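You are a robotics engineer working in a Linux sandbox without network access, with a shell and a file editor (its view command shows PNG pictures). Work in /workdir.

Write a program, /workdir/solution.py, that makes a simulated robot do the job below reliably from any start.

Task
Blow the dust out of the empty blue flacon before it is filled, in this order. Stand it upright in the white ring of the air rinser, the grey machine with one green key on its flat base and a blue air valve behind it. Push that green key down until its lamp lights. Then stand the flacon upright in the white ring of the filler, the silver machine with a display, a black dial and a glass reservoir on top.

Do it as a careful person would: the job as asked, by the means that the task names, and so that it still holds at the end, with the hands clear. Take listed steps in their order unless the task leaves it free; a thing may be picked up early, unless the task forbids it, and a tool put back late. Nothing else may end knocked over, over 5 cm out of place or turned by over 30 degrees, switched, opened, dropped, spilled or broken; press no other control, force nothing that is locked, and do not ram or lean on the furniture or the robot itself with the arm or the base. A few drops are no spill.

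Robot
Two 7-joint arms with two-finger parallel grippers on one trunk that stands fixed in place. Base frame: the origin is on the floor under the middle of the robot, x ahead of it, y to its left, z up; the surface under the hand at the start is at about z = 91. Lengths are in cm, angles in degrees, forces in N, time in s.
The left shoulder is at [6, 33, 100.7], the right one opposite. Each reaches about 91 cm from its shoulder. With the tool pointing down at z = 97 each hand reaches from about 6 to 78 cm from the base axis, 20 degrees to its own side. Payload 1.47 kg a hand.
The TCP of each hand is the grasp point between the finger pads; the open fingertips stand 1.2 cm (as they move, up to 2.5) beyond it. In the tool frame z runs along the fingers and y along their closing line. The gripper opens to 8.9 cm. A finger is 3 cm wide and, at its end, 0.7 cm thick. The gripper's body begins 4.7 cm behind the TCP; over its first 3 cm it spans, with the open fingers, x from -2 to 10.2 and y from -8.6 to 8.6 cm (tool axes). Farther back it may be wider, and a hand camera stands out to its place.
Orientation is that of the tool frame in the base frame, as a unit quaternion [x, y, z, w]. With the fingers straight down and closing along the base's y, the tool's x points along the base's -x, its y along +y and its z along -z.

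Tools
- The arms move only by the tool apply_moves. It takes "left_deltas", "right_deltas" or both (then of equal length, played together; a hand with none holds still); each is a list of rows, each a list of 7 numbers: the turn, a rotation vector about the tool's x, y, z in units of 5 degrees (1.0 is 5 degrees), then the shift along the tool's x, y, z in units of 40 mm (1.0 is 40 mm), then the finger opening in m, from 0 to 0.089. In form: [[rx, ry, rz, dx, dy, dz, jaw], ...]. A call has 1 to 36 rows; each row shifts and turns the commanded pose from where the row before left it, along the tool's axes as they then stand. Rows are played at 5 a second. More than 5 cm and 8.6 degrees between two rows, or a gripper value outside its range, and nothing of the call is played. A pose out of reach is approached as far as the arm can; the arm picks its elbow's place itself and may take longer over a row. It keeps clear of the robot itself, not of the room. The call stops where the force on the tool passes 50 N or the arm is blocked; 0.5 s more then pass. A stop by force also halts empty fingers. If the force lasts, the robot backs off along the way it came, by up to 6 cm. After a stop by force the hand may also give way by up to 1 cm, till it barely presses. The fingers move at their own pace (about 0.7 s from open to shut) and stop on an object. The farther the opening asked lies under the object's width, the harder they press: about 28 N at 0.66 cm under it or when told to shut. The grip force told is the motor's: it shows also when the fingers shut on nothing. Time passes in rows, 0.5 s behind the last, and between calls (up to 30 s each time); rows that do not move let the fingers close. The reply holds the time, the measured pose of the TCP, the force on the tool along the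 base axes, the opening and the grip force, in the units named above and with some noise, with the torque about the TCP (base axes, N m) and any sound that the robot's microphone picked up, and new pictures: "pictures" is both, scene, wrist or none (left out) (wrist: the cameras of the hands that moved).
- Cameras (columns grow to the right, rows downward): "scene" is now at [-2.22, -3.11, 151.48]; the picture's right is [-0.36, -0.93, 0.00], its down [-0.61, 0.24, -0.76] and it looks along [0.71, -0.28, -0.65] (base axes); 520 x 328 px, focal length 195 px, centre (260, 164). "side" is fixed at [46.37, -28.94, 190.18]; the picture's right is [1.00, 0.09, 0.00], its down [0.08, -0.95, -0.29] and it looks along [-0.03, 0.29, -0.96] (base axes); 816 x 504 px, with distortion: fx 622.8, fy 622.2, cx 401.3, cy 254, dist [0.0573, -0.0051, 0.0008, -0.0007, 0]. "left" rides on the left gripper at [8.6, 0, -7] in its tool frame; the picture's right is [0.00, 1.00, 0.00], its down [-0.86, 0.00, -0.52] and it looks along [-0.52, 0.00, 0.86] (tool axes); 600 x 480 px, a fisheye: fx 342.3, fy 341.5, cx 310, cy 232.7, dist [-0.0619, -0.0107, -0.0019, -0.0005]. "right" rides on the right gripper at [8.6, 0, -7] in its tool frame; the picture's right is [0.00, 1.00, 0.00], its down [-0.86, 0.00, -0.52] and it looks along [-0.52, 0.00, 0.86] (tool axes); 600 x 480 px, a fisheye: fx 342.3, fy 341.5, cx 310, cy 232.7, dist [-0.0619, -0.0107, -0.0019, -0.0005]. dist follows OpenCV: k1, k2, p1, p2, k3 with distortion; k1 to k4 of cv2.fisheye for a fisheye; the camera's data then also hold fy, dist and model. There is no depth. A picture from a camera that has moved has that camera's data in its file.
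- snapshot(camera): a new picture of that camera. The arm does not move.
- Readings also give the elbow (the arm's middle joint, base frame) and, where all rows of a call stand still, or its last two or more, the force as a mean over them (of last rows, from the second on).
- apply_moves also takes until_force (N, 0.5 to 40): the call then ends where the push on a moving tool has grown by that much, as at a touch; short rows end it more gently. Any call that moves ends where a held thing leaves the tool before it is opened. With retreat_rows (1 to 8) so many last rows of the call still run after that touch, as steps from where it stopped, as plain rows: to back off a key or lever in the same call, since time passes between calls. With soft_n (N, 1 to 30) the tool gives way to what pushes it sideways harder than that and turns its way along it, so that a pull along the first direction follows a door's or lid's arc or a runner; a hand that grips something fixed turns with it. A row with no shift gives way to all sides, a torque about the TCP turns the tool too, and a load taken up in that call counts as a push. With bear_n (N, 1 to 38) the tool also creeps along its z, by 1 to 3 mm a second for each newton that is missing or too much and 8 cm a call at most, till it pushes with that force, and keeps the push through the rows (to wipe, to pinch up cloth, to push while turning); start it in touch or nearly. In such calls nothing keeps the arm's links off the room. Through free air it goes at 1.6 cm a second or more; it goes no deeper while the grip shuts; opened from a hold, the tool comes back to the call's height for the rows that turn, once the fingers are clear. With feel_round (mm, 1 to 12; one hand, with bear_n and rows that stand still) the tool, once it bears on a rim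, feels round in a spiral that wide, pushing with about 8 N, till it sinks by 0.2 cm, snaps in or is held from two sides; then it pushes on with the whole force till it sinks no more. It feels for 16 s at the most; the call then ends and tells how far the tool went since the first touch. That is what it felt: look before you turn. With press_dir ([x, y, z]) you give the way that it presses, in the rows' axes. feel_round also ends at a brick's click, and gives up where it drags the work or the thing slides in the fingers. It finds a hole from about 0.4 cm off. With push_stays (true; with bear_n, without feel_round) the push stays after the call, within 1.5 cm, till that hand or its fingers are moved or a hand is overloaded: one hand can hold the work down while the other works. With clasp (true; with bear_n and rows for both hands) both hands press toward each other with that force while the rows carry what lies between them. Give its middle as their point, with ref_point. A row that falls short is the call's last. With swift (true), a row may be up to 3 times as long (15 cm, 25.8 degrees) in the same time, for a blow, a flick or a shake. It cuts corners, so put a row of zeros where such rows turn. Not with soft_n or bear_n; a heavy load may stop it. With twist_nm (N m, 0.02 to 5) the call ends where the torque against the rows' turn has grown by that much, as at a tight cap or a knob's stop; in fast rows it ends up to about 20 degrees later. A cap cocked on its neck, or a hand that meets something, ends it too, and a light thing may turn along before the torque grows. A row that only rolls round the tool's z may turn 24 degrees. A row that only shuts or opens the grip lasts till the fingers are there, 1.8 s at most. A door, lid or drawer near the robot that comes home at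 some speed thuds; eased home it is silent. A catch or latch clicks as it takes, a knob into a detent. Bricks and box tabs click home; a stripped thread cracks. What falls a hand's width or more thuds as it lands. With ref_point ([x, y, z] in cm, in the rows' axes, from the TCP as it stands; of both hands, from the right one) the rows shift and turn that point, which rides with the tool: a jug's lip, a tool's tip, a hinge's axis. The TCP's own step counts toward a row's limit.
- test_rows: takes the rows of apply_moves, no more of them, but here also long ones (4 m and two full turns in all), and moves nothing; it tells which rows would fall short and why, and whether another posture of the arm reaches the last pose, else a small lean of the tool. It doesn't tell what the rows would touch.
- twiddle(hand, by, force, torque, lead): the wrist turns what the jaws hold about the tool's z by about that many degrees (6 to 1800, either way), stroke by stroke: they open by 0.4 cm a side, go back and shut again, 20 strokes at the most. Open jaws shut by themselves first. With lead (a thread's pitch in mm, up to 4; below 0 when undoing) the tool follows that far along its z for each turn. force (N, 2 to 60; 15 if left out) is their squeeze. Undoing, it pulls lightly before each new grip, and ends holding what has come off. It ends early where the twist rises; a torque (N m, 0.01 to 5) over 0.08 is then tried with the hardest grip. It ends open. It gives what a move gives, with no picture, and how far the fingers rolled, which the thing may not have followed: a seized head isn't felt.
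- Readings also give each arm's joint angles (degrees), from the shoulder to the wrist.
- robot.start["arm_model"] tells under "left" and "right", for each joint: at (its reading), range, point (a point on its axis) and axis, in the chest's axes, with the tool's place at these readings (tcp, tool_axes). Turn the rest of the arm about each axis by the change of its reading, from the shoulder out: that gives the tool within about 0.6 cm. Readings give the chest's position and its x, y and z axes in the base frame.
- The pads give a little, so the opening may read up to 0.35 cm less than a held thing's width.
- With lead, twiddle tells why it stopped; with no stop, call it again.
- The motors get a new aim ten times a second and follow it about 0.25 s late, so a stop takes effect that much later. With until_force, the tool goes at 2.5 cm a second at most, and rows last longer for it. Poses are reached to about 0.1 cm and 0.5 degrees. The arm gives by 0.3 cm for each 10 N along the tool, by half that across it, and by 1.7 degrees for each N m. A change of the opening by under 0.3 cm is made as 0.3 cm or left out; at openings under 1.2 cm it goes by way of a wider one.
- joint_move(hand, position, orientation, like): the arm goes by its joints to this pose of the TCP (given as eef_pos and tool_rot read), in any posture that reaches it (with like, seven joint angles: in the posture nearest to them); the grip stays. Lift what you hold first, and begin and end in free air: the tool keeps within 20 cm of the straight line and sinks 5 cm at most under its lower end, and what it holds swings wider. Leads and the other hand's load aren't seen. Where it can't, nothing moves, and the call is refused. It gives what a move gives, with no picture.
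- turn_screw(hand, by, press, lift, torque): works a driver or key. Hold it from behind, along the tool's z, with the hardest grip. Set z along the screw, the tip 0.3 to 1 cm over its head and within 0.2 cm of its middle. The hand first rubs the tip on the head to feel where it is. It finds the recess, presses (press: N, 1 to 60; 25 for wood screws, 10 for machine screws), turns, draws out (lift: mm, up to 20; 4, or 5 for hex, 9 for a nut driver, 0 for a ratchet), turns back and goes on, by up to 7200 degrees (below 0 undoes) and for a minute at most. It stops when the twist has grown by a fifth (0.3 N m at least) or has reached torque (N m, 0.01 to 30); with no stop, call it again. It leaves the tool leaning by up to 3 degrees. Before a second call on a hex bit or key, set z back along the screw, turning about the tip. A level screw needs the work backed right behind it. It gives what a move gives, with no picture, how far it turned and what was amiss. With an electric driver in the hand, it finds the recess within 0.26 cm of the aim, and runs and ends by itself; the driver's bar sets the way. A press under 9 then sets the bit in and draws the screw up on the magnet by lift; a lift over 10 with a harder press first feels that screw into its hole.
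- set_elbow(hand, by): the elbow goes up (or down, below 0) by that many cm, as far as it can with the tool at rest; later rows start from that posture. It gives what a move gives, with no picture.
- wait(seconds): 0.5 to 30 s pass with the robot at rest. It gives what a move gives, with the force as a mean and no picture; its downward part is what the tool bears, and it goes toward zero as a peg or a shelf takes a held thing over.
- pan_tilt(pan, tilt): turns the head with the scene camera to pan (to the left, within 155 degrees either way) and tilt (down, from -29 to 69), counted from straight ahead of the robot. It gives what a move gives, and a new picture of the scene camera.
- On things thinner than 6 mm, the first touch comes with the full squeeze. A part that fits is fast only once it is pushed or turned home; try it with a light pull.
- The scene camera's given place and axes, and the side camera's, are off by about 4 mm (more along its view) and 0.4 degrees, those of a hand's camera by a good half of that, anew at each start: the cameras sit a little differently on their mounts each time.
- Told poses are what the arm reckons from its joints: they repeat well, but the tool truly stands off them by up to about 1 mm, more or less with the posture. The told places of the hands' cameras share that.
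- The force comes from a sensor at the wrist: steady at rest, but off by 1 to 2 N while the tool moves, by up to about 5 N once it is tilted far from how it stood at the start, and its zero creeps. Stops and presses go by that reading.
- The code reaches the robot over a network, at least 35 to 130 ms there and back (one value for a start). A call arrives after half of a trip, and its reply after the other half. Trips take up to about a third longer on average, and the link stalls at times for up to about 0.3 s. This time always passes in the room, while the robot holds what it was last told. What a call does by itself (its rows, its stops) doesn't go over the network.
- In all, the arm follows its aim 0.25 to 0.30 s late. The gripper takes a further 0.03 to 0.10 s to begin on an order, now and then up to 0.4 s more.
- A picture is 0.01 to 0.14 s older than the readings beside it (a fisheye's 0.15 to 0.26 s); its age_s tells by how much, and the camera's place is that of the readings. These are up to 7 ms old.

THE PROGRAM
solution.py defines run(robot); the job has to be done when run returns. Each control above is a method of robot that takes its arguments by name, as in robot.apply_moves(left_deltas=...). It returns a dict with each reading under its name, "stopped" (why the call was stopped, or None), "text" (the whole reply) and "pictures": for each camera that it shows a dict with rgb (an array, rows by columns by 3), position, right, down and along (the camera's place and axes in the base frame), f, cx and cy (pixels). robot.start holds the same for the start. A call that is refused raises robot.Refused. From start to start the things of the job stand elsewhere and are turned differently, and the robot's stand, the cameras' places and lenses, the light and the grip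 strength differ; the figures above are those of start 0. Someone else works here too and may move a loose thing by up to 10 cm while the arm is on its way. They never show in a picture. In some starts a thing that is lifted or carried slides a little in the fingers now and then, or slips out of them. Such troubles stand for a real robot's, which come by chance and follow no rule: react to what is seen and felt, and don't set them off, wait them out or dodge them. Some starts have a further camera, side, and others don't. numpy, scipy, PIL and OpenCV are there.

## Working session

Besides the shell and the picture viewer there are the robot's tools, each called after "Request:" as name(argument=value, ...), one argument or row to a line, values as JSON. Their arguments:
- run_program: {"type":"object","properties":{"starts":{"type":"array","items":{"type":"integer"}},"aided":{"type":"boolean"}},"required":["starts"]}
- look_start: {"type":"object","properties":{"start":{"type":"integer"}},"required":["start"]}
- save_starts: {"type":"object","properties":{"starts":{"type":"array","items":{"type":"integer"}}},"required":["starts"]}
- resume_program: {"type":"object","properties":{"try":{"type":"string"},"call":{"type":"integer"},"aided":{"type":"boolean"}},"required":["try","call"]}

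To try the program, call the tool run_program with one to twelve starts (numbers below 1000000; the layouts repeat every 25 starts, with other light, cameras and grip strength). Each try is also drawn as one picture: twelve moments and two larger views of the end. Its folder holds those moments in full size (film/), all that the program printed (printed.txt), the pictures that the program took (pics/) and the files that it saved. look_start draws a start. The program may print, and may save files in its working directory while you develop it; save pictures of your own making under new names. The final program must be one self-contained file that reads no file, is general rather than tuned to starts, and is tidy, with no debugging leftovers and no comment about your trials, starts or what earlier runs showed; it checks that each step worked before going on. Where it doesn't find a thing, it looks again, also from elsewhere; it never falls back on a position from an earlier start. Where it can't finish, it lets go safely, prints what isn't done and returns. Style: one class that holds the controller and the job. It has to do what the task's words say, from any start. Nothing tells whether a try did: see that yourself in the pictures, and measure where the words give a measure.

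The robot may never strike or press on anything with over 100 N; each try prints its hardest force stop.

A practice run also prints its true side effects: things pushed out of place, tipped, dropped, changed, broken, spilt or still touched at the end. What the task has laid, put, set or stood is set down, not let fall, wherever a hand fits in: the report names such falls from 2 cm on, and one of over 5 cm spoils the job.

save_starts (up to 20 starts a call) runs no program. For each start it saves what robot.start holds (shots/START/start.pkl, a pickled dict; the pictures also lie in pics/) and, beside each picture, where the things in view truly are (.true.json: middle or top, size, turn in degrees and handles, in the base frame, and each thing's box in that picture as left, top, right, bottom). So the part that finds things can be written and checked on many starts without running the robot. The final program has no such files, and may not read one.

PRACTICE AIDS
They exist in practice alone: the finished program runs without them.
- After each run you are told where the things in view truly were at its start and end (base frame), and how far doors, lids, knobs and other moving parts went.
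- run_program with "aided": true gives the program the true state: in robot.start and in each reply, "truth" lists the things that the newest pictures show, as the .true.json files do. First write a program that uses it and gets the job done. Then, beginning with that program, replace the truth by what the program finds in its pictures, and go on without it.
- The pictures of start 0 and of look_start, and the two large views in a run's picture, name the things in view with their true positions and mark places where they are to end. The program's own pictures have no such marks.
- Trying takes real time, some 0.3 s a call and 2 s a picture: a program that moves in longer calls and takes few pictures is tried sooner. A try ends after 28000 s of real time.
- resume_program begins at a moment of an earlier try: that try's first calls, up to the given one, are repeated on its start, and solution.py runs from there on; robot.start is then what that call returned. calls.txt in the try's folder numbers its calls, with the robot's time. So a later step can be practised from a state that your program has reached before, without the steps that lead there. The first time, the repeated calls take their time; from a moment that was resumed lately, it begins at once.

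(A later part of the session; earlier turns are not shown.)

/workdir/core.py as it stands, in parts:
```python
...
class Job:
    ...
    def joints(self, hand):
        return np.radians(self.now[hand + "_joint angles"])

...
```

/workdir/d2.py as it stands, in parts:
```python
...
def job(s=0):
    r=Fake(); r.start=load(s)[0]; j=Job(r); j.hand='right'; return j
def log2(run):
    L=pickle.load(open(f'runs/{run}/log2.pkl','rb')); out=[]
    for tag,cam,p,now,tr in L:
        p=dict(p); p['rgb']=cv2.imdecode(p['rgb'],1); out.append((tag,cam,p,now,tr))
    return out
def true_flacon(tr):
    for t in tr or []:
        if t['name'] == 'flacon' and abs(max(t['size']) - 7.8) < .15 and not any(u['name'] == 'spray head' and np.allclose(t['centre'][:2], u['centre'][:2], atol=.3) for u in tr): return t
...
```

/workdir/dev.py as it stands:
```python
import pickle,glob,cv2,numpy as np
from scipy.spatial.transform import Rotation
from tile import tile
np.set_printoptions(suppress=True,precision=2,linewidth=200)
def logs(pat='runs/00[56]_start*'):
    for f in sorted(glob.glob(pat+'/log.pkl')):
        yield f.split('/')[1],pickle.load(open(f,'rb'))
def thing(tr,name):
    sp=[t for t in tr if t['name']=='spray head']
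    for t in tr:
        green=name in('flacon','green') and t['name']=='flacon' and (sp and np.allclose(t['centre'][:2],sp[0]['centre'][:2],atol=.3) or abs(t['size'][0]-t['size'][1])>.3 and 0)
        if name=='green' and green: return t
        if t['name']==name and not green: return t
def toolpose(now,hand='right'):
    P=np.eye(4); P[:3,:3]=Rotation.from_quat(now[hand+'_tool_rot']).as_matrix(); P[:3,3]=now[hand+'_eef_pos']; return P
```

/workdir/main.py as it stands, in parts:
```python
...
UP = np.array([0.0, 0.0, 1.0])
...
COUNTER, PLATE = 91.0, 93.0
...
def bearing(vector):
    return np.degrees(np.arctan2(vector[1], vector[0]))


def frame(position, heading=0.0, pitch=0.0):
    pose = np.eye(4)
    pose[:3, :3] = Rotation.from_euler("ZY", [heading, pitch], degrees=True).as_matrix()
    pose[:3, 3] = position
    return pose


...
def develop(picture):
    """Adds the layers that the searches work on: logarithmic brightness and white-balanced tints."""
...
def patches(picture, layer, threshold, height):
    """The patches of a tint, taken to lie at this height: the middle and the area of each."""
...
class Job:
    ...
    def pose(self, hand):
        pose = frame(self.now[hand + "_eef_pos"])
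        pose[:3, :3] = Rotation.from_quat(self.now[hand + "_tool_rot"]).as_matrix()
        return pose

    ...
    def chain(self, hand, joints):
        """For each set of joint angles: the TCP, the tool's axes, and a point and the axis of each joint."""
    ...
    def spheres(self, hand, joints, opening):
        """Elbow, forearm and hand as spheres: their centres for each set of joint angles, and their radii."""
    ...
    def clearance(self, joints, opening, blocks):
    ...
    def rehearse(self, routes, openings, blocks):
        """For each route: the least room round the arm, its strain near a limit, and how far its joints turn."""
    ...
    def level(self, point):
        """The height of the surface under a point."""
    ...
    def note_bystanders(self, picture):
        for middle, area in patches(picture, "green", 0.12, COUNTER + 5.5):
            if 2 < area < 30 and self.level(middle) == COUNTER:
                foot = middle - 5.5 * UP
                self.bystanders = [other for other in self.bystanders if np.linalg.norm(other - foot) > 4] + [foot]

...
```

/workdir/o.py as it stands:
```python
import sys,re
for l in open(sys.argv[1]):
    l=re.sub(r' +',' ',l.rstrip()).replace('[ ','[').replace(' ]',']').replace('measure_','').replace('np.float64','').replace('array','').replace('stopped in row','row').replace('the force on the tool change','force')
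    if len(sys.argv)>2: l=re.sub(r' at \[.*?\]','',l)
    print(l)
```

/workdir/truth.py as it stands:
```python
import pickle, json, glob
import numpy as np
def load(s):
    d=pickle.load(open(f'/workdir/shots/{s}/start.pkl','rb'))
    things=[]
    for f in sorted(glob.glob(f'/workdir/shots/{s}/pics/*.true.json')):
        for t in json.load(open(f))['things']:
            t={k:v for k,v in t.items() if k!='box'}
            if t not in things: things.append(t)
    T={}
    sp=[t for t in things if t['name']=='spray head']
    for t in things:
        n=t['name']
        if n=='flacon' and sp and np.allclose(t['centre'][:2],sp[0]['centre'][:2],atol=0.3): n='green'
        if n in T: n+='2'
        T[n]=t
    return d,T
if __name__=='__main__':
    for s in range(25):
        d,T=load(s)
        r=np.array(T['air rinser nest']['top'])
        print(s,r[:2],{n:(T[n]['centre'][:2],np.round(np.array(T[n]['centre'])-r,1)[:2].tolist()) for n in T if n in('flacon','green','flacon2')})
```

Request:
run_program(
  starts=[13,14,15,16,17,18,19,20,21,22,23,24],
  aided=true,
)

```text
start 13: the program ran to its end; ended at 128 s after 88 calls; force stops 0; side effects: none; picture: runs/010_start13/film.png
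truly, at the start (base frame, cm): flacon middle [45.2, -31.5, 94.9], turned 148.0 degrees; air rinser nest top [62.0, 18.0, 93.0], turned -90.0 degrees; blow key of the air rinser middle [56.5, 11.4, 93.4], slid to -0.0 (shut 0.0, open 0.3); filler nest top [62.0, -23.0, 93.0], turned -90.0 degrees; polishing cloth middle [42.7, 34.3, 91.1], its own corners [[51.0, 25.4, 91.1], [51.5, 42.1, 91.2], [34.8, 42.8, 91.1], [34.3, 26.1, 91.2]], 100% lying open; dose dial of the flacon filler middle [57.9, -32.8, 97.2], turned to 0.0 degrees (shut 0.0, open 120.0); power switch of the flacon filler middle [61.6, -41.0, 105.9], turned to -0.0 degrees (shut 0.0, open 50.0); fill key of the flacon filler middle [58.6, -40.5, 95.8], slid to -0.0 (shut 0.0, open 0.3); air valve of the air rinser middle [75.8, 18.0, 113.5], turned to 90.0 degrees (shut 0.0, open 90.0)
truly, at the end (base frame, cm): flacon middle [62.1, -23.0, 96.9], turned -179.0 degrees; air rinser nest top [62.0, 18.0, 93.0], turned -90.0 degrees; blow key of the air rinser middle [56.5, 11.4, 93.4], slid to -0.0 (shut 0.0, open 0.3); filler nest top [62.0, -23.0, 93.0], turned -90.0 degrees; polishing cloth middle [42.7, 34.3, 91.1], its own corners [[51.0, 25.4, 91.1], [51.5, 42.1, 91.2], [34.8, 42.8, 91.1], [34.3, 26.1, 91.2]], 100% lying open; dose dial of the flacon filler middle [57.9, -32.8, 97.2], turned to 0.0 degrees (shut 0.0, open 120.0); power switch of the flacon filler middle [61.6, -41.0, 105.9], turned to -0.0 degrees (shut 0.0, open 50.0)
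truly, parts that move: blow key of the air rinser slides from 0 (shut) to 3 (open) mm: -0 at the start, -0 to 3 on the way, -0 at the end; dose dial of the flacon filler turns from 0 (shut) to 120 (open) degrees: 0 at the start, 0 to 0 on the way, 0 at the end; power switch of the flacon filler turns from 0 (shut) to 50 (open) degrees: -0 at the start, -0 to -0 on the way, -0 at the end; fill key of the flacon filler slides from 0 (shut) to 3 (open) mm: -0 at the start, -0 to -0 on the way, -0 at the end; air valve of the air rinser turns from 0 (shut) to 90 (open) degrees: 90 at the start, 90 to 90 on the way, 90 at the end; top left bottling bench drawer slides from 0 (shut) to 475 (open) mm: 0 at the start, 0 to 0 on the way, 0 at the end; second left bottling bench drawer slides from 0 (shut) to 475 (open) mm: 0 at the start, 0 to 0 on the way, 0 at the end; pump switch of the vacuum tester turns from 0 (shut) to 50 (open) degrees: -0 at the start, -0 to -0 on the way, -0 at the end
Setback: the flacon is not where it was.
Done: the flacon is blown out and stands in the filler's ring.
time
127.7

start 14: the program ran to its end; ended at 119 s after 84 calls; force stops 0; side effects: none; picture: runs/010_start14/film.png
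truly, at the start (base frame, cm): flacon middle [67.8, -3.9, 94.9], turned 90.0 degrees; air rinser nest top [67.0, 18.0, 93.0], turned -90.0 degrees; blow key of the air rinser middle [61.5, 11.4, 93.4], slid to -0.0 (shut 0.0, open 0.3); filler nest top [67.0, -23.0, 93.0], turned -90.0 degrees; polishing cloth middle [47.7, 34.2, 91.1], its own corners [[56.0, 25.4, 91.1], [56.6, 42.1, 91.2], [39.9, 42.8, 91.1], [39.3, 26.1, 91.2]], 100% lying open; dose dial of the flacon filler middle [62.9, -32.8, 97.2], turned to 0.0 degrees (shut 0.0, open 120.0); spray head middle [48.0, -49.0, 99.4], turned 90.0 degrees; power switch of the flacon filler middle [66.6, -41.0, 105.9], turned to -0.0 degrees (shut 0.0, open 50.0); fill key of the flacon filler middle [63.6, -40.5, 95.8], slid to -0.0 (shut 0.0, open 0.3); flacon middle [48.0, -49.0, 94.9], turned 90.0 degrees
truly, at the end (base frame, cm): flacon middle [67.1, -22.9, 96.9], turned 92.0 degrees; air rinser nest top [67.0, 18.0, 93.0], turned -90.0 degrees; blow key of the air rinser middle [61.5, 11.4, 93.4], slid to -0.0 (shut 0.0, open 0.3); filler nest top [67.0, -23.0, 93.0], turned -90.0 degrees; polishing cloth middle [47.7, 34.2, 91.1], its own corners [[56.0, 25.4, 91.1], [56.6, 42.1, 91.2], [39.9, 42.8, 91.1], [39.3, 26.1, 91.2]], 100% lying open; dose dial of the flacon filler middle [62.9, -32.8, 97.2], turned to 0.0 degrees (shut 0.0, open 120.0)
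truly, parts that move: blow key of the air rinser slides from 0 (shut) to 3 (open) mm: -0 at the start, -0 to 3 on the way, -0 at the end; dose dial of the flacon filler turns from 0 (shut) to 120 (open) degrees: 0 at the start, 0 to 0 on the way, 0 at the end; power switch of the flacon filler turns from 0 (shut) to 50 (open) degrees: -0 at the start, -0 to -0 on the way, -0 at the end; fill key of the flacon filler slides from 0 (shut) to 3 (open) mm: -0 at the start, -0 to -0 on the way, -0 at the end; air valve of the air rinser turns from 0 (shut) to 90 (open) degrees: 90 at the start, 90 to 90 on the way, 90 at the end; top left bottling bench drawer slides from 0 (shut) to 475 (open) mm: 0 at the start, 0 to 0 on the way, 0 at the end; second left bottling bench drawer slides from 0 (shut) to 475 (open) mm: 0 at the start, 0 to 0 on the way, 0 at the end
Done: the flacon is blown out and stands in the filler's ring.
time
118.6

start 15: the program ran to its end; ended at 116 s after 82 calls; force stops 0; side effects: none; picture: runs/010_start15/film.png
truly, at the start (base frame, cm): flacon middle [43.0, -15.9, 94.9], turned 53.0 degrees; air rinser nest top [57.0, 28.0, 93.0], turned -90.0 degrees; blow key of the air rinser middle [51.5, 21.4, 93.4], slid to -0.0 (shut 0.0, open 0.3); filler nest top [57.0, -13.0, 93.0], turned -90.0 degrees; dose dial of the flacon filler middle [52.9, -22.8, 97.2], turned to 0.0 degrees (shut 0.0, open 120.0); power switch of the flacon filler middle [56.6, -31.0, 105.9], turned to -0.0 degrees (shut 0.0, open 50.0); fill key of the flacon filler middle [53.6, -30.5, 95.8], slid to -0.0 (shut 0.0, open 0.3)
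truly, at the end (base frame, cm): flacon middle [57.2, -12.9, 96.9], turned 84.0 degrees; air rinser nest top [57.0, 28.0, 93.0], turned -90.0 degrees; blow key of the air rinser middle [51.5, 21.4, 93.4], slid to -0.0 (shut 0.0, open 0.3); filler nest top [57.0, -13.0, 93.0], turned -90.0 degrees; dose dial of the flacon filler middle [52.9, -22.8, 97.2], turned to 0.0 degrees (shut 0.0, open 120.0); power switch of the flacon filler middle [56.6, -31.0, 105.9], turned to -0.0 degrees (shut 0.0, open 50.0); polishing cloth middle [37.7, 44.3, 91.1], its own corners [[46.0, 35.4, 91.1], [46.5, 52.1, 91.2], [29.8, 52.8, 91.1], [29.3, 36.1, 91.2]], 100% lying open; fill key of the flacon filler middle [53.6, -30.5, 95.8], slid to -0.0 (shut 0.0, open 0.3)
truly, parts that move: blow key of the air rinser slides from 0 (shut) to 3 (open) mm: -0 at the start, -0 to 2.6 on the way, -0 at the end; dose dial of the flacon filler turns from 0 (shut) to 120 (open) degrees: 0 at the start, 0 to 0 on the way, 0 at the end; power switch of the flacon filler turns from 0 (shut) to 50 (open) degrees: -0 at the start, -0 to -0 on the way, -0 at the end; fill key of the flacon filler slides from 0 (shut) to 3 (open) mm: -0 at the start, -0 to -0 on the way, -0 at the end; air valve of the air rinser turns from 0 (shut) to 90 (open) degrees: 90 at the start, 90 to 90 on the way, 90 at the end; top left bottling bench drawer slides from 0 (shut) to 475 (open) mm: 0 at the start, 0 to 0 on the way, 0 at the end; second left bottling bench drawer slides from 0 (shut) to 475 (open) mm: 0 at the start, 0 to 0 on the way, 0 at the end; pump switch of the vacuum tester turns from 0 (shut) to 50 (open) degrees: -0 at the start, -0 to -0 on the way, -0 at the end
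Done: the flacon is blown out and stands in the filler's ring.
time
115.6

start 16: the program ran to its end; ended at 110 s after 82 calls; force stops 0; side effects: none; picture: runs/010_start16/film.png
truly, at the start (base frame, cm): flacon middle [42.0, 14.1, 94.9], turned -169.0 degrees; air rinser nest top [57.0, 28.0, 93.0], turned -90.0 degrees; blow key of the air rinser middle [51.5, 21.4, 93.4], slid to -0.0 (shut 0.0, open 0.3); filler nest top [57.0, -13.0, 93.0], turned -90.0 degrees; spray head middle [38.0, -29.6, 99.4], turned 90.0 degrees; dose dial of the flacon filler middle [52.9, -22.8, 97.2], turned to 0.0 degrees (shut 0.0, open 120.0); flacon middle [38.0, -29.6, 94.9], turned 90.0 degrees; power switch of the flacon filler middle [56.6, -31.0, 105.9], turned to -0.0 degrees (shut 0.0, open 50.0); fill key of the flacon filler middle [53.6, -30.5, 95.8], slid to -0.0 (shut 0.0, open 0.3)
truly, at the end (base frame, cm): flacon middle [57.0, -12.8, 96.9], turned -177.0 degrees; air rinser nest top [57.0, 28.0, 93.0], turned -90.0 degrees; blow key of the air rinser middle [51.5, 21.4, 93.4], slid to -0.0 (shut 0.0, open 0.3); filler nest top [57.0, -13.0, 93.0], turned -90.0 degrees; spray head middle [38.0, -29.6, 99.4], turned 90.0 degrees; dose dial of the flacon filler middle [52.9, -22.8, 97.2], turned to 0.0 degrees (shut 0.0, open 120.0); flacon middle [38.0, -29.6, 94.9], turned 90.0 degrees; power switch of the flacon filler middle [56.6, -31.0, 105.9], turned to -0.0 degrees (shut 0.0, open 50.0); polishing cloth middle [37.7, 44.3, 91.1], its own corners [[46.0, 35.4, 91.1], [46.5, 52.1, 91.2], [29.8, 52.8, 91.1], [29.3, 36.1, 91.2]], 100% lying open; fill key of the flacon filler middle [53.6, -30.5, 95.8], slid to -0.0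 (shut 0.0, open 0.3)
truly, parts that move: blow key of the air rinser slides from 0 (shut) to 3 (open) mm: -0 at the start, -0 to 3 on the way, -0 at the end; dose dial of the flacon filler turns from 0 (shut) to 120 (open) degrees: 0 at the start, 0 to 0 on the way, 0 at the end; power switch of the flacon filler turns from 0 (shut) to 50 (open) degrees: -0 at the start, -0 to -0 on the way, -0 at the end; fill key of the flacon filler slides from 0 (shut) to 3 (open) mm: -0 at the start, -0 to -0 on the way, -0 at the end; air valve of the air rinser turns from 0 (shut) to 90 (open) degrees: 90 at the start, 90 to 90 on the way, 90 at the end; top left bottling bench drawer slides from 0 (shut) to 475 (open) mm: 0 at the start, 0 to 0 on the way, 0 at the end; second left bottling bench drawer slides from 0 (shut) to 475 (open) mm: 0 at the start, 0 to 0 on the way, 0 at the end
Done: the flacon is blown out and stands in the filler's ring.
time
109.7

start 17: the program ran to its end; ended at 122 s after 88 calls; force stops 0; side effects: none; picture: runs/010_start17/film.png
truly, at the start (base frame, cm): flacon middle [53.0, 6.5, 94.9], turned -93.0 degrees; air rinser nest top [67.0, 18.0, 93.0], turned -90.0 degrees; blow key of the air rinser middle [61.5, 11.4, 93.4], slid to -0.0 (shut 0.0, open 0.3); filler nest top [67.0, -23.0, 93.0], turned -90.0 degrees; spray head middle [48.0, -39.5, 99.4], turned 90.0 degrees; polishing cloth middle [47.7, 34.3, 91.1], its own corners [[56.0, 25.4, 91.1], [56.5, 42.1, 91.2], [39.8, 42.8, 91.1], [39.3, 26.1, 91.2]], 100% lying open; flacon middle [48.0, -39.5, 94.9], turned 90.0 degrees; dose dial of the flacon filler middle [62.9, -32.8, 97.2], turned to 0.0 degrees (shut 0.0, open 120.0); power switch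 of the flacon filler middle [66.6, -41.0, 105.9], turned to -0.0 degrees (shut 0.0, open 50.0)
truly, at the end (base frame, cm): flacon middle [67.0, -23.1, 96.9], turned -117.0 degrees; air rinser nest top [67.0, 18.0, 93.0], turned -90.0 degrees; blow key of the air rinser middle [61.5, 11.4, 93.4], slid to -0.0 (shut 0.0, open 0.3); filler nest top [67.0, -23.0, 93.0], turned -90.0 degrees; spray head middle [48.0, -39.5, 99.4], turned 90.0 degrees; polishing cloth middle [47.7, 34.3, 91.1], its own corners [[56.0, 25.4, 91.1], [56.5, 42.1, 91.2], [39.8, 42.8, 91.1], [39.3, 26.1, 91.2]], 100% lying open; flacon middle [48.0, -39.5, 94.9], turned 90.0 degrees; dose dial of the flacon filler middle [62.9, -32.8, 97.2], turned to 0.0 degrees (shut 0.0, open 120.0)
truly, parts that move: blow key of the air rinser slides from 0 (shut) to 3 (open) mm: -0 at the start, -0 to 3 on the way, -0 at the end; dose dial of the flacon filler turns from 0 (shut) to 120 (open) degrees: 0 at the start, 0 to 0 on the way, 0 at the end; power switch of the flacon filler turns from 0 (shut) to 50 (open) degrees: -0 at the start, -0 to -0 on the way, -0 at the end; air valve of the air rinser turns from 0 (shut) to 90 (open) degrees: 90 at the start, 90 to 90 on the way, 90 at the end; top left bottling bench drawer slides from 0 (shut) to 475 (open) mm: 0 at the start, 0 to 0 on the way, 0 at the end; second left bottling bench drawer slides from 0 (shut) to 475 (open) mm: 0 at the start, 0 to 0 on the way, 0 at the end; fill key of the flacon filler slides from 0 (shut) to 3 (open) mm: -0 at the start, -0 to -0 on the way, -0 at the end
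Setback: the flacon is not where it was.
Done: the flacon is blown out and stands in the filler's ring.
time
121.8

start 18: the program ran to its end; ended at 128 s after 90 calls; force stops 0; side effects: none; picture: runs/010_start18/film.png
truly, at the start (base frame, cm): flacon middle [54.3, -2.0, 94.9], turned -39.0 degrees; air rinser nest top [67.0, 18.0, 93.0], turned -90.0 degrees; blow key of the air rinser middle [61.5, 11.4, 93.4], slid to -0.0 (shut 0.0, open 0.3); filler nest top [67.0, -23.0, 93.0], turned -90.0 degrees; polishing cloth middle [47.7, 34.2, 91.1], its own corners [[56.0, 25.4, 91.1], [56.6, 42.1, 91.2], [39.9, 42.8, 91.1], [39.3, 26.1, 91.2]], 100% lying open
truly, at the end (base frame, cm): flacon middle [66.9, -22.9, 96.9], turned -58.0 degrees; air rinser nest top [67.0, 18.0, 93.0], turned -90.0 degrees; blow key of the air rinser middle [61.5, 11.4, 93.4], slid to -0.0 (shut 0.0, open 0.3); filler nest top [67.0, -23.0, 93.0], turned -90.0 degrees; polishing cloth middle [47.7, 34.2, 91.1], its own corners [[56.0, 25.4, 91.1], [56.6, 42.1, 91.2], [39.9, 42.8, 91.1], [39.3, 26.1, 91.2]], 100% lying open; dose dial of the flacon filler middle [62.9, -32.8, 97.2], turned to 0.0 degrees (shut 0.0, open 120.0)
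truly, parts that move: blow key of the air rinser slides from 0 (shut) to 3 (open) mm: -0 at the start, -0 to 3 on the way, -0 at the end; dose dial of the flacon filler turns from 0 (shut) to 120 (open) degrees: 0 at the start, 0 to 0 on the way, 0 at the end; air valve of the air rinser turns from 0 (shut) to 90 (open) degrees: 90 at the start, 90 to 90 on the way, 90 at the end; top left bottling bench drawer slides from 0 (shut) to 475 (open) mm: 0 at the start, 0 to 0 on the way, 0 at the end; second left bottling bench drawer slides from 0 (shut) to 475 (open) mm: 0 at the start, 0 to 0 on the way, 0 at the end; fill key of the flacon filler slides from 0 (shut) to 3 (open) mm: -0 at the start, -0 to -0 on the way, -0 at the end; power switch of the flacon filler turns from 0 (shut) to 50 (open) degrees: -0 at the start, -0 to -0 on the way, -0 at the end
Setback: the flacon is not where it was.
Done: the flacon is blown out and stands in the filler's ring.
time
127.5

start 19: the program ran to its end; ended at 131 s after 88 calls; force stops 0; side effects: none; picture: runs/010_start19/film.png
truly, at the start (base frame, cm): flacon middle [39.5, -14.9, 94.9], turned -36.0 degrees; air rinser nest top [52.0, 23.0, 93.0], turned -90.0 degrees; blow key of the air rinser middle [46.5, 16.4, 93.4], slid to -0.0 (shut 0.0, open 0.3); filler nest top [52.0, -18.0, 93.0], turned -90.0 degrees; air valve of the air rinser middle [65.8, 23.0, 113.5], turned to 90.0 degrees (shut 0.0, open 90.0); polishing cloth middle [32.7, 39.2, 91.1], its own corners [[41.0, 30.4, 91.1], [41.6, 47.1, 91.2], [24.9, 47.8, 91.1], [24.3, 31.1, 91.2]], 100% lying open; dose dial of the flacon filler middle [47.9, -27.8, 97.2], turned to 0.0 degrees (shut 0.0, open 120.0); power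 switch of the flacon filler middle [51.6, -36.0, 105.9], turned to -0.0 degrees (shut 0.0, open 50.0); top left bottling bench drawer middle [47.7, 18.6, 78.7], slid to 0.0 (shut 0.0, open 47.5); fill key of the flacon filler middle [48.6, -35.5, 95.8], slid to -0.0 (shut 0.0, open 0.3)
truly, at the end (base frame, cm): flacon middle [52.0, -17.9, 96.9], turned -27.0 degrees; air rinser nest top [52.0, 23.0, 93.0], turned -90.0 degrees; blow key of the air rinser middle [46.5, 16.4, 93.4], slid to -0.0 (shut 0.0, open 0.3); filler nest top [52.0, -18.0, 93.0], turned -90.0 degrees; dose dial of the flacon filler middle [47.9, -27.8, 97.2], turned to 0.0 degrees (shut 0.0, open 120.0); polishing cloth middle [32.7, 39.2, 91.1], its own corners [[41.0, 30.4, 91.1], [41.6, 47.1, 91.2], [24.9, 47.8, 91.1], [24.3, 31.1, 91.2]], 100% lying open; power switch of the flacon filler middle [51.6, -36.0, 105.9], turned to -0.0 degrees (shut 0.0, open 50.0); fill key of the flacon filler middle [48.6, -35.5, 95.8], slid to -0.0 (shut 0.0, open 0.3)
truly, parts that move: blow key of the air rinser slides from 0 (shut) to 3 (open) mm: -0 at the start, -0 to 3 on the way, -0 at the end; air valve of the air rinser turns from 0 (shut) to 90 (open) degrees: 90 at the start, 90 to 90 on the way, 90 at the end; dose dial of the flacon filler turns from 0 (shut) to 120 (open) degrees: 0 at the start, 0 to 0 on the way, 0 at the end; power switch of the flacon filler turns from 0 (shut) to 50 (open) degrees: -0 at the start, -0 to -0 on the way, -0 at the end; top left bottling bench drawer slides from 0 (shut) to 475 (open) mm: 0 at the start, 0 to 0 on the way, 0 at the end; fill key of the flacon filler slides from 0 (shut) to 3 (open) mm: -0 at the start, -0 to -0 on the way, -0 at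 the end; second left bottling bench drawer slides from 0 (shut) to 475 (open) mm: 0 at the start, 0 to 0 on the way, 0 at the end; pump switch of the vacuum tester turns from 0 (shut) to 50 (open) degrees: -0 at the start, -0 to -0 on the way, -0 at the end
Setback: the flacon is not where it was.
Done: the flacon is blown out and stands in the filler's ring.
time
131.3

start 20: the program ran to its end; ended at 114 s after 81 calls; force stops 0; side effects: none; picture: runs/010_start20/film.png
truly, at the start (base frame, cm): flacon middle [31.2, -12.2, 94.9], turned -168.0 degrees; air rinser nest top [57.0, 23.0, 93.0], turned -90.0 degrees; blow key of the air rinser middle [51.5, 16.4, 93.4], slid to -0.0 (shut 0.0, open 0.3); filler nest top [57.0, -18.0, 93.0], turned -90.0 degrees; air valve of the air rinser middle [70.8, 23.0, 113.5], turned to 90.0 degrees (shut 0.0, open 90.0); polishing cloth middle [37.7, 39.3, 91.1], its own corners [[46.0, 30.4, 91.1], [46.5, 47.1, 91.2], [29.8, 47.8, 91.1], [29.3, 31.1, 91.2]], 100% lying open; dose dial of the flacon filler middle [52.9, -27.8, 97.2], turned to 0.0 degrees (shut 0.0, open 120.0); power switch of the flacon filler middle [56.6, -36.0, 105.9], turned to -0.0 degrees (shut 0.0, open 50.0); top left bottling bench drawer middle [52.7, 18.6, 78.7], slid to 0.0 (shut 0.0, open 47.5)
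truly, at the end (base frame, cm): flacon middle [57.1, -18.0, 96.9], turned -146.0 degrees; air rinser nest top [57.0, 23.0, 93.0], turned -90.0 degrees; blow key of the air rinser middle [51.5, 16.4, 93.4], slid to -0.0 (shut 0.0, open 0.3); filler nest top [57.0, -18.0, 93.0], turned -90.0 degrees; dose dial of the flacon filler middle [52.9, -27.8, 97.2], turned to 0.0 degrees (shut 0.0, open 120.0); polishing cloth middle [37.7, 39.3, 91.1], its own corners [[46.0, 30.4, 91.1], [46.5, 47.1, 91.2], [29.8, 47.8, 91.1], [29.3, 31.1, 91.2]], 100% lying open; power switch of the flacon filler middle [56.6, -36.0, 105.9], turned to -0.0 degrees (shut 0.0, open 50.0); fill key of the flacon filler middle [53.6, -35.5, 95.8], slid to -0.0 (shut 0.0, open 0.3)
truly, parts that move: blow key of the air rinser slides from 0 (shut) to 3 (open) mm: -0 at the start, -0 to 3 on the way, -0 at the end; air valve of the air rinser turns from 0 (shut) to 90 (open) degrees: 90 at the start, 90 to 90 on the way, 90 at the end; dose dial of the flacon filler turns from 0 (shut) to 120 (open) degrees: 0 at the start, 0 to 0 on the way, 0 at the end; power switch of the flacon filler turns from 0 (shut) to 50 (open) degrees: -0 at the start, -0 to -0 on the way, -0 at the end; top left bottling bench drawer slides from 0 (shut) to 475 (open) mm: 0 at the start, 0 to 0 on the way, 0 at the end; fill key of the flacon filler slides from 0 (shut) to 3 (open) mm: -0 at the start, -0 to -0 on the way, -0 at the end; second left bottling bench drawer slides from 0 (shut) to 475 (open) mm: 0 at the start, 0 to 0 on the way, 0 at the end
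Done: the flacon is blown out and stands in the filler's ring.
time
113.9

start 21: the program ran to its end; ended at 114 s after 78 calls; force stops 0; side effects: none; picture: runs/010_start21/film.png
truly, at the start (base frame, cm): flacon middle [48.9, -8.8, 94.9], turned 93.0 degrees; air rinser nest top [62.0, 23.0, 93.0], turned -90.0 degrees; blow key of the air rinser middle [56.5, 16.4, 93.4], slid to -0.0 (shut 0.0, open 0.3); filler nest top [62.0, -18.0, 93.0], turned -90.0 degrees; polishing cloth middle [42.7, 39.2, 91.1], its own corners [[51.0, 30.4, 91.1], [51.6, 47.1, 91.2], [34.9, 47.8, 91.1], [34.3, 31.1, 91.2]], 100% lying open; dose dial of the flacon filler middle [57.9, -27.8, 97.2], turned to 0.0 degrees (shut 0.0, open 120.0); power switch of the flacon filler middle [61.6, -36.0, 105.9], turned to -0.0 degrees (shut 0.0, open 50.0); fill key of the flacon filler middle [58.6, -35.5, 95.8], slid to -0.0 (shut 0.0, open 0.3); air valve of the air rinser middle [75.8, 23.0, 113.5], turned to 90.0 degrees (shut 0.0, open 90.0)
truly, at the end (base frame, cm): flacon middle [62.0, -18.1, 96.9], turned 115.0 degrees; air rinser nest top [62.0, 23.0, 93.0], turned -90.0 degrees; blow key of the air rinser middle [56.5, 16.4, 93.4], slid to -0.0 (shut 0.0, open 0.3); filler nest top [62.0, -18.0, 93.0], turned -90.0 degrees; dose dial of the flacon filler middle [57.9, -27.8, 97.2], turned to 0.0 degrees (shut 0.0, open 120.0); polishing cloth middle [42.7, 39.2, 91.1], its own corners [[51.0, 30.4, 91.1], [51.6, 47.1, 91.2], [34.9, 47.8, 91.1], [34.3, 31.1, 91.2]], 100% lying open; power switch of the flacon filler middle [61.6, -36.0, 105.9], turned to -0.0 degrees (shut 0.0, open 50.0); fill key of the flacon filler middle [58.6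, -35.5, 95.8], slid to -0.0 (shut 0.0, open 0.3)
truly, parts that move: blow key of the air rinser slides from 0 (shut) to 3 (open) mm: -0 at the start, -0 to 3 on the way, -0 at the end; dose dial of the flacon filler turns from 0 (shut) to 120 (open) degrees: 0 at the start, 0 to 0 on the way, 0 at the end; power switch of the flacon filler turns from 0 (shut) to 50 (open) degrees: -0 at the start, -0 to -0 on the way, -0 at the end; fill key of the flacon filler slides from 0 (shut) to 3 (open) mm: -0 at the start, -0 to -0 on the way, -0 at the end; air valve of the air rinser turns from 0 (shut) to 90 (open) degrees: 90 at the start, 90 to 90 on the way, 90 at the end; top left bottling bench drawer slides from 0 (shut) to 475 (open) mm: 0 at the start, 0 to 0 on the way, 0 at the end; second left bottling bench drawer slides from 0 (shut) to 475 (open) mm: 0 at the start, 0 to 0 on the way, 0 at the end
Done: the flacon is blown out and stands in the filler's ring.
time
113.6

start 22: the program ran to its end; ended at 145 s after 101 calls; force stops 0; side effects: none; picture: runs/010_start22/film.png
truly, at the start (base frame, cm): flacon middle [52.5, -4.5, 94.9], turned -32.0 degrees; air rinser nest top [67.0, 18.0, 93.0], turned -90.0 degrees; blow key of the air rinser middle [61.5, 11.4, 93.4], slid to -0.0 (shut 0.0, open 0.3); filler nest top [67.0, -23.0, 93.0], turned -90.0 degrees; polishing cloth middle [47.7, 34.2, 91.1], its own corners [[56.0, 25.4, 91.1], [56.6, 42.1, 91.2], [39.9, 42.8, 91.1], [39.3, 26.1, 91.2]], 100% lying open; dose dial of the flacon filler middle [62.9, -32.8, 97.2], turned to 0.0 degrees (shut 0.0, open 120.0); power switch of the flacon filler middle [66.6, -41.0, 105.9], turned to -0.0 degrees (shut 0.0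, open 50.0); spray head middle [48.0, -48.4, 99.4], turned 90.0 degrees
truly, at the end (base frame, cm): flacon middle [67.1, -22.9, 96.9], turned -3.0 degrees; air rinser nest top [67.0, 18.0, 93.0], turned -90.0 degrees; blow key of the air rinser middle [61.5, 11.4, 93.4], slid to -0.0 (shut 0.0, open 0.3); filler nest top [67.0, -23.0, 93.0], turned -90.0 degrees; polishing cloth middle [47.7, 34.2, 91.1], its own corners [[56.0, 25.4, 91.1], [56.6, 42.1, 91.2], [39.9, 42.8, 91.1], [39.3, 26.1, 91.2]], 100% lying open; dose dial of the flacon filler middle [62.9, -32.8, 97.2], turned to 0.0 degrees (shut 0.0, open 120.0)
truly, parts that move: blow key of the air rinser slides from 0 (shut) to 3 (open) mm: -0 at the start, -0 to 3 on the way, -0 at the end; dose dial of the flacon filler turns from 0 (shut) to 120 (open) degrees: 0 at the start, 0 to 0 on the way, 0 at the end; power switch of the flacon filler turns from 0 (shut) to 50 (open) degrees: -0 at the start, -0 to -0 on the way, -0 at the end; air valve of the air rinser turns from 0 (shut) to 90 (open) degrees: 90 at the start, 90 to 90 on the way, 90 at the end; top left bottling bench drawer slides from 0 (shut) to 475 (open) mm: 0 at the start, 0 to 0 on the way, 0 at the end; second left bottling bench drawer slides from 0 (shut) to 475 (open) mm: 0 at the start, 0 to 0 on the way, 0 at the end; fill key of the flacon filler slides from 0 (shut) to 3 (open) mm: -0 at the start, -0 to -0 on the way, -0 at the end
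Setback: the flacon has slid in the fingers.
Done: the flacon is blown out and stands in the filler's ring.
time
144.9

start 23: the program ran to its end; ended at 156 s after 88 calls; force stops 0; side effects: none; picture: runs/010_start23/film.png
truly, at the start (base frame, cm): flacon middle [55.6, 8.0, 94.9], turned -8.0 degrees; air rinser nest top [77.0, 18.0, 93.0], turned -90.0 degrees; blow key of the air rinser middle [71.5, 11.4, 93.4], slid to -0.0 (shut 0.0, open 0.3); filler nest top [77.0, -23.0, 93.0], turned -90.0 degrees; polishing cloth middle [57.7, 34.2, 91.1], its own corners [[66.0, 25.4, 91.1], [66.6, 42.1, 91.2], [49.9, 42.8, 91.1], [49.3, 26.1, 91.2]], 100% lying open
truly, at the end (base frame, cm): flacon middle [60.4, 2.4, 94.9], turned -7.0 degrees; air rinser nest top [77.0, 18.0, 93.0], turned -90.0 degrees; blow key of the air rinser middle [71.5, 11.4, 93.4], slid to -0.0 (shut 0.0, open 0.3); filler nest top [77.0, -23.0, 93.0], turned -90.0 degrees
truly, parts that move: blow key of the air rinser slides from 0 (shut) to 3 (open) mm: -0 at the start, -0 to -0 on the way, -0 at the end; air valve of the air rinser turns from 0 (shut) to 90 (open) degrees: 90 at the start, 90 to 90 on the way, 90 at the end; top left bottling bench drawer slides from 0 (shut) to 475 (open) mm: 0 at the start, 0 to 0 on the way, 0 at the end; second left bottling bench drawer slides from 0 (shut) to 475 (open) mm: 0 at the start, 0 to 0 on the way, 0 at the end
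Setback: the flacon is not where it was.
Setback: the arm finds no free way.
Setback: the arm finds no free way.
Setback: the arm finds no free way.
Setback: the arm finds no free way.
Setback: the arm finds no free way.
Setback: the arm finds no free way.
Setback: the arm finds no free way.
Setback: the arm finds no free way.
Setback: the arm finds no free way.
Setback: the arm finds no free way.
Setback: the arm finds no free way.
Setback: the arm finds no free way.
Setback: the arm finds no free way.
Not done: the flacon does not stand in the filler's ring and is not blown out.
time
156.1

start 24: the program ran to its end; ended at 118 s after 84 calls; force stops 0; side effects: none; picture: runs/010_start24/film.png
truly, at the start (base frame, cm): flacon middle [66.6, -8.3, 94.9], turned 77.0 degrees; air rinser nest top [62.0, 18.0, 93.0], turned -90.0 degrees; blow key of the air rinser middle [56.5, 11.4, 93.4], slid to -0.0 (shut 0.0, open 0.3); filler nest top [62.0, -23.0, 93.0], turned -90.0 degrees; polishing cloth middle [42.7, 34.3, 91.1], its own corners [[51.0, 25.4, 91.1], [51.5, 42.1, 91.2], [34.8, 42.8, 91.1], [34.3, 26.1, 91.2]], 100% lying open; dose dial of the flacon filler middle [57.9, -32.8, 97.2], turned to 0.0 degrees (shut 0.0, open 120.0); power switch of the flacon filler middle [61.6, -41.0, 105.9], turned to -0.0 degrees (shut 0.0, open 50.0); air valve of the air rinser middle [75.8, 18.0, 113.5], turned to 90.0 degrees (shut 0.0, open 90.0); fill key of the flacon filler middle [58.6, -40.5, 95.8], slid to -0.0 (shut 0.0, open 0.3)
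truly, at the end (base frame, cm): flacon middle [62.0, -22.9, 96.9], turned 80.0 degrees; air rinser nest top [62.0, 18.0, 93.0], turned -90.0 degrees; blow key of the air rinser middle [56.5, 11.4, 93.4], slid to -0.0 (shut 0.0, open 0.3); filler nest top [62.0, -23.0, 93.0], turned -90.0 degrees; polishing cloth middle [42.7, 34.3, 91.1], its own corners [[51.0, 25.4, 91.1], [51.5, 42.1, 91.2], [34.8, 42.8, 91.1], [34.3, 26.1, 91.2]], 100% lying open; dose dial of the flacon filler middle [57.9, -32.8, 97.2], turned to 0.0 degrees (shut 0.0, open 120.0); power switch of the flacon filler middle [61.6, -41.0, 105.9], turned to -0.0 degrees (shut 0.0, open 50.0)
truly, parts that move: blow key of the air rinser slides from 0 (shut) to 3 (open) mm: -0 at the start, -0 to 3 on the way, -0 at the end; dose dial of the flacon filler turns from 0 (shut) to 120 (open) degrees: 0 at the start, 0 to 0 on the way, 0 at the end; power switch of the flacon filler turns from 0 (shut) to 50 (open) degrees: -0 at the start, -0 to -0 on the way, -0 at the end; air valve of the air rinser turns from 0 (shut) to 90 (open) degrees: 90 at the start, 90 to 90 on the way, 90 at the end; fill key of the flacon filler slides from 0 (shut) to 3 (open) mm: -0 at the start, -0 to -0 on the way, -0 at the end; top left bottling bench drawer slides from 0 (shut) to 475 (open) mm: 0 at the start, 0 to 0 on the way, 0 at the end; second left bottling bench drawer slides from 0 (shut) to 475 (open) mm: 0 at the start, 0 to 0 on the way, 0 at the end
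Done: the flacon is blown out and stands in the filler's ring.
time
117.7
```

```bash
cd /workdir && python o.py runs/010_start23/out.txt | grep -v Setback | head -24 | cut -c1-130; echo; python o.py runs/010_start22/out.txt 1 | grep -B3 -A2 Setback | cut -c1-130; echo; for d in runs/009* runs/010*; do echo -n "${d#*start}: "; grep -E '^   (plan|go|blow)' $d/out.txt | awk '{ if ($4<0.75 || $6>1.05) printf "%s %s r%s s%s; ", $1,$2,$4,$6 }'; echo; done | grep -v ': $'
```

```text
 0 6.3 survey q0.74 op8.87 at [55.19 7.13 90.99] rel [19.71 18.87 -31.02] ax [1. 1.] err [-0.26 -0.83 -0.01] tilt 0
 plan #61/133 room 0.9 strain 0.6 travel 7.2
ring rinser right 21 q0.68 (([77.29, 17.56, 92.87]), (0.6)) [0.12 -0.52 -0.13]
 plan #8/19 room 0.9 strain 0.8 travel 5.5
 2 14.1 close_in q0.75 op8.87 at [55.45 7.48 91.01] rel [8.31 0.32 -14.98] ax [0.4 0.2] err [-0.03 -0.52 0.01] tilt 0
 3 17.4 standing q0.12 op8.87 None err [60.4, 2.4, 94.9] tilt 0
 4 22.9 survey q0.70 op8.87 at [59.98 1.57 90.94] rel [24.86 13.78 -31.01] ax [0.7 0.3] err [-0.3 -0.85 -0.06] tilt 0
 no way plan -1.9202983856201172
 5 33.1 survey q0.76 op8.87 at [60.35 2.44 90.88] rel [25.62 -9.85 -31.04] ax [0. -0.2] err [-0.04 0.03 -0.12] tilt 0
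 no way plan -0.5717685699462891
 6 44.3 survey q0.70 op8.87 at [60.15 1.67 90.92] rel [25.06 13.87 -31.15] ax [-0.2 -0.2] err [-0.2 -0.76 -0.08] tilt 0
 no way plan -1.600471067428589
 7 55.5 survey q0.77 op8.87 at [60.46 2.44 90.87] rel [25.6 -9.91 -31.07] ax [-1.1 -0.2] err [-0.01 0.03 -0.13] tilt 0
 no way plan -0.6753914833068848
 8 66.4 survey q0.71 op8.87 at [60.11 1.65 90.92] rel [25.05 13.91 -31.01] ax [0.5 0.4] err [-0.19 -0.74 -0.08] tilt 0
 no way plan -1.5874772548675538
 9 77.5 survey q0.75 op8.87 at [60.38 2.46 90.94] rel [25.57 -9.82 -31.09] ax [-0.6 -0.4] err [-0.05 0.04 -0.06] tilt 0
 no way plan -0.6719582557678223
 10 88.6 survey q0.69 op8.87 at [59.93 1.57 90.96] rel [24.71 13.87 -31.06] ax [1.3 0.6] err [-0.31 -0.83 -0.04] tilt 0
 no way plan -1.5874772548675538
 11 99.7 survey q0.75 op8.87 at [60.4 2.42 90.96] rel [25.54 -9.89 -31.01] ax [-0.9 0.2] err [-0.06 0.04 -0.04] tilt 0
 no way plan -0.6719582557678223
 12 110.1 survey q0.72 op8.87 at [60.21 1.71 90.91] rel [25.18 13.94 -31.06] ax [-0.3 -0.3] err [-0.15 -0.72 -0.09] tilt 0
 no way plan -1.584921646118164

 27 83.3 hold q0.58 op4.36 rel [1.19 -0.06 -4.96] ax [0.9 -0.6] err [0.3 -0.12 0.13] tilt 1
 28 85.6 hold q0.61 op4.22 rel [1.11 -0.07 -6.44] ax [1.9 -0.5] err [0.18 -0.11 0.06] tilt 0
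 29 87.3 hold q0.63 op4.22 rel [1.2 -0.13 -6.42] ax [0.7 0.] err [0.19 -0.06 -0.01] tilt 2
Setback: the flacon has slid in the fingers.
 stop row 13 (right hand): force [0.1, -0.2, 0.6] []
 30 100.1 survey q0.51 op8.84 rel [31.22 31.12 -29.24] ax [-0.9 -0.2] err [0.63 0.35 -0.22] tilt 0

12: plan #77/133 r0.5 s0.8; plan #10/19 r0.5 s0.8; 
2: plan #12/19 r0.7 s0.6; 
9: plan #91/133 r0.5 s0.6; plan #13/19 r0.5 s0.6; 
19: plan #84/133 r0.5 s0.6; plan #12/19 r0.5 s0.6; 
```

```bash
cd /workdir && cat >> d2.py <<'EOF'
def state(run,k,hand=None):
    """A Job in the state of look k of a logged run, with true machines."""
    tag,cam,p,now,tr=log2(run)[k]; s=int(run.split('start')[1])%25; T=load(s)[1]
    j=job(s); j.hand=hand or cam; j.now={**j.now,**now}; j.aim=j.pose(j.hand)
    j.machines={'rinser':frame(T['air rinser nest']['top']),'filler':frame(T['filler nest']['top'])}
    t=true_flacon(tr); j.flacon=frame(np.array(t['centre'])-3.9*UP) if t else None
    return j
def explain(j,route,openings,blocks):
    rec=[]; orig=j.clearance
    def cl(joints,opening,bl):
        c,r=j.spheres(j.hand,joints,opening); per=[orig(joints,opening,bl[i:i+1])[0] for i in range(len(bl))]; b=int(np.argmin(per))
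        B=bl[b]; d=np.abs(c[0]-B[:3])-B[3:6]; g=np.linalg.norm(np.maximum(d,0),axis=1)+np.minimum(d.max(1),0)-r
        rec.append((min(per),b,int(np.argmin(g)),j.chain(j.hand,joints)[0][0],np.degrees(joints[0]),c[0,0])); return orig(joints,opening,bl)
    j.clearance=cl; res=j.rehearse([route],openings,blocks); del j.clearance
    w=min(rec,key=lambda r:r[0]); print('room %.1f'%res[0][0],'strain %.1f'%res[1][0],'worst %.1f block'%w[0],w[1],blocks[w[1]][:6],'sphere',w[2],'tcp',w[3],'joints',w[4].round(),'elbow',w[5]); return rec
def catch(j,f,*a):
    got=[]
    def ch(routes,openings,blocks): got.append((routes,openings,blocks)); return 0
    j.choose=ch
    try: f(*a)
    finally: del j.choose
    return got[0]
EOF
cat > t28.py <<'EOF'
from d2 import *
for k,rh in ((4,{'rinser':21}),(6,{}),(5,{})):
    j=state('010_start23',k); j.ring_headings=rh
    routes,op,bl=catch(j,j.plan,'rinser'); room,strain,tr=j.rehearse(routes,op,bl)
    print(j.hand,np.array(j.now[j.hand+'_joint angles']))
    for i in np.argsort(-room)[:3]:
        print(round(bearing(routes[i][2][:3,1])-90),round(bearing(routes[i][-1][:3,1])-90),end=' '); explain(j,routes[i],op,bl)
EOF
python t28.py; python - <<'EOF'
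import sys; sys.path.insert(0,'/workdir')
import os; os.chdir('/workdir')
from d2 import *
for run in ('009_start5','010_start23'):
  for tag,cam,p,now,tr in log2(run)[:16]:
    if tag in('survey','measure_ring','measure_hold'): print(run[-2:],tag,cam,np.array(now[cam+'_eef_pos']).round(),np.array(now[cam+'_joint angles']).round(),np.array(now[cam+'_elbow']).round())
    if run[-1]=='3' and tag=='survey' and cam=='left': break
EOF
```

```text
right [  69.9  -32.    -8.9  111.2  -30.4   88.3 -115.7]
-40 21 room 0.9 strain 0.8 worst 0.9 block 2 [ 81.15  18.   110.     6.85   2.7    2.  ] sphere 8 tcp [75.88 17.57 99.5 ] joints [  33.   58.    9.   48.  -43.   27. -137.] elbow [ 28.7  -17.26 111.78]
-50 21 room 0.9 strain 0.9 worst 0.9 block 2 [ 81.15  18.   110.     6.85   2.7    2.  ] sphere 8 tcp [75.88 17.57 99.5 ] joints [  33.   58.   10.   48.  -43.   27. -137.] elbow [ 28.74 -17.3  111.76]
-30 21 room 0.9 strain 0.8 worst 0.9 block 2 [ 81.15  18.   110.     6.85   2.7    2.  ] sphere 8 tcp [75.88 17.57 99.5 ] joints [  33.   58.    8.   48.  -42.   27. -137.] elbow [ 28.65 -17.19 111.8 ]
right [  69.4  -31.8   -8.6  110.8  -30.    88.4 -115.9]
10 10 room 0.9 strain 1.1 worst 0.9 block 3 [ 77.   18.  106.5   3.    3.    1.5] sphere 22 tcp [75.82 17.79 99.5 ] joints [  45.   63.  -13.   38.  -26.   36. -131.] elbow [ 27.16 -13.86 109.2 ]
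20 10 room 0.9 strain 1.1 worst 0.9 block 3 [ 77.   18.  106.5   3.    3.    1.5] sphere 22 tcp [75.82 17.79 99.5 ] joints [  45.   63.  -13.   38.  -26.   35. -131.] elbow [ 27.15 -13.85 109.2 ]
0 10 room 0.9 strain 1.1 worst 0.9 block 3 [ 77.   18.  106.5   3.    3.    1.5] sphere 22 tcp [75.82 17.79 99.5 ] joints [  45.   64.  -14.   38.  -25.   35. -132.] elbow [ 27.11 -13.81 109.2 ]
left [  60.7  -31.3   -3.4  111.3  -26.5   86.6 -118.8]
-10 0 room 0.9 strain 0.0 worst 0.9 block 3 [ 77.   18.  106.5   3.    3.    1.5] sphere 22 tcp [75.8 18.  99.5] joints [  28.   25.  -22.  104.  -46.    1. -122.] elbow [ 21.6   26.79 125.26]
-20 10 room 0.9 strain 0.0 worst 0.9 block 3 [ 77.   18.  106.5   3.    3.    1.5] sphere 22 tcp [75.82 17.79 99.5 ] joints [  38.   26.  -30.  101.  -50.   11. -108.] elbow [ 21.08  24.51 124.91]
-20 0 room 0.9 strain 0.0 worst 0.9 block 3 [ 77.   18.  106.5   3.    3.    1.5] sphere 22 tcp [75.8 18.  99.5] joints [  30.   25.  -24.  104.  -43.    1. -124.] elbow [ 21.51  26.43 125.23]
t5 survey right [ 34. -10. 122.] [  38.  -32.   10.  112.  -16.   82. -128.] [ -4. -39. 128.]
t5 measure_ring right [ 70.  15. 105.] [  34.   38.    6.   73.  -46.   23. -129.] [ 24. -20. 121.]
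t5 measure_hold right [51.  5. 96.] [ 56.  17.  -1. 109. -64.  58. -66.] [ 14. -22. 127.]
t5 measure_hold right [ 51.   5. 100.] [ 56.  15.  -1. 107. -63.  61. -70.] [ 13. -23. 128.]
t5 measure_hold right [62. 17. 99.] [  43.   32.   -0.   88.  -62.   20. -106.] [ 21. -20. 123.]
t5 measure_hold right [70. 18. 99.] [  36.   43.    4.   71.  -55.   20. -118.] [ 25. -19. 118.]
t5 measure_hold right [ 76.  18. 100.] [  32.   58.   11.   49.  -47.   27. -134.] [ 29. -17. 112.]
t5 measure_hold right [76. 18. 98.] [  32.   59.   10.   49.  -48.   25. -132.] [ 29. -18. 111.]
23 survey right [ 34. -10. 122.] [  44.  -32.    7.  112.  -19.   83. -125.] [ -2. -40. 128.]
23 measure_ring right [ 70.  15. 105.] [  37.   38.    1.   73.  -40.   22. -132.] [ 24. -20. 121.]
23 survey right [ 34. -10. 122.] [  70.  -32.   -9.  111.  -30.   88. -116.] [  3. -44. 128.]
23 survey left [ 34.  10. 122.] [  61.  -31.   -3.  111.  -26.   87. -119.] [  1.  42. 128.]
```

```bash
cd /workdir && python - <<'EOF'
s=open('main.py').read()
def rep(a,b,n=1):
    global s
    assert s.count(a)==n,(a,s.count(a)); s=s.replace(a,b)
rep('''        for middle, area in patches(picture, "green", 0.12, COUNTER + 5.5):
            if 2 < area < 30 and self.level(middle) == COUNTER:
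''','''        """Notes the green flacons on the counter; green that is seen against a base plate is a key."""
        for middle, area in patches(picture, "green", 0.12, COUNTER + 5.5):
            ray = middle - picture["position"]
            if 2 < area < 30 and self.level(middle) == self.level(middle + ray * (PLATE - middle[2]) / ray[2]) == COUNTER:
''')
open('main.py','w').write(s)
EOF
cat > t29.py <<'EOF'
from d2 import *
runs={}
for f in sorted(glob.glob('runs/0*/log2.pkl')): runs[int(f.split('start')[1].split('/')[0])]=f.split('/')[1]
for s,run in sorted(runs.items()):
    L=log2(run); j=state(run,0); g=None
    for l in L:
        for t in l[4] or []:
            if t['name']=='spray head': g=np.array([*t['centre'][:2],91])
    T=load(s)[1]
    if g is None and 'green' in T: g=np.array([*T['green']['centre'][:2],91])
    j.note_bystanders(develop(L[0][2])); a=[b[:2].round() for b in j.bystanders]; j.bystanders=[]
    j.note_bystanders(develop(load(s)[0]['pictures']['scene'])); b=[b[:2].round() for b in j.bystanders]
    room=None
    if g is not None:
        bl=np.array([[*(g+5*UP),2.3,2.3,5,2.3,0]]); room=min(j.clearance(np.radians([l[3]['right_joint angles']]),l[3]['right_opening']/100,bl)[0] for l in L)
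    print(s,None if g is None else g[:2].round(),'hand',*a,'scene',*b,'room',room and round(float(room),1))
EOF
python t29.py
```

```text
0 [ 38. -46.] hand [ 38. -45.] scene room 15.7
1 None hand scene room None
2 [ 64. -49.] hand [ 63. -48.] scene [ 64. -49.] room 23.8
3 None hand [ 42. -61.] scene room None
4 [ 43. -44.] hand [ 42. -43.] scene [ 41. -44.] room 18.5
5 [ 58. -48.] hand [ 57. -46.] scene [ 58. -48.] room 17.5
6 [ 43. -53.] hand [ 43. -52.] scene [ 42. -52.] room 27.9
7 [ 48. -73.] hand scene room 32.5
8 None hand [ 43. -63.] scene [ 43. -64.] room None
9 [ 45. -54.] hand [ 44. -52.] scene [ 46. -53.] room 24.7
10 None hand [ 48. -70.] scene room None
11 [ 58. -54.] hand [ 57. -51.] scene [ 58. -54.] room 23.5
12 [ 33. -71.] hand scene [ 33. -71.] room 31.2
13 [ 43. -61.] hand [ 43. -60.] scene [ 43. -61.] room 28.1
14 [ 48. -49.] hand [ 48. -48.] scene [ 48. -49.] room 18.3
15 None hand scene [ 38. -63.] room None
16 [ 38. -30.] hand scene room 9.1
17 [ 48. -40.] hand [ 47. -39.] scene [ 48. -38.] room 9.4
18 [ 48. -59.] hand [ 47. -58.] scene room 28.8
19 [ 52. -49.] hand [ 52. -48.] scene [ 52. -47.] room 25.8
20 [ 38. -61.] hand scene [ 37. -59.] room 35.5
21 [ 43. -60.] hand [ 42. -59.] scene [ 43. -58.] room 34.0
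22 [ 48. -48.] hand [ 48. -47.] scene [ 48. -48.] room 17.9
23 None hand [ 56. -57.] scene [ 58. -58.] room None
24 [ 60. -54.] hand [ 59. -53.] scene [ 58. -54.] room 24.1
```

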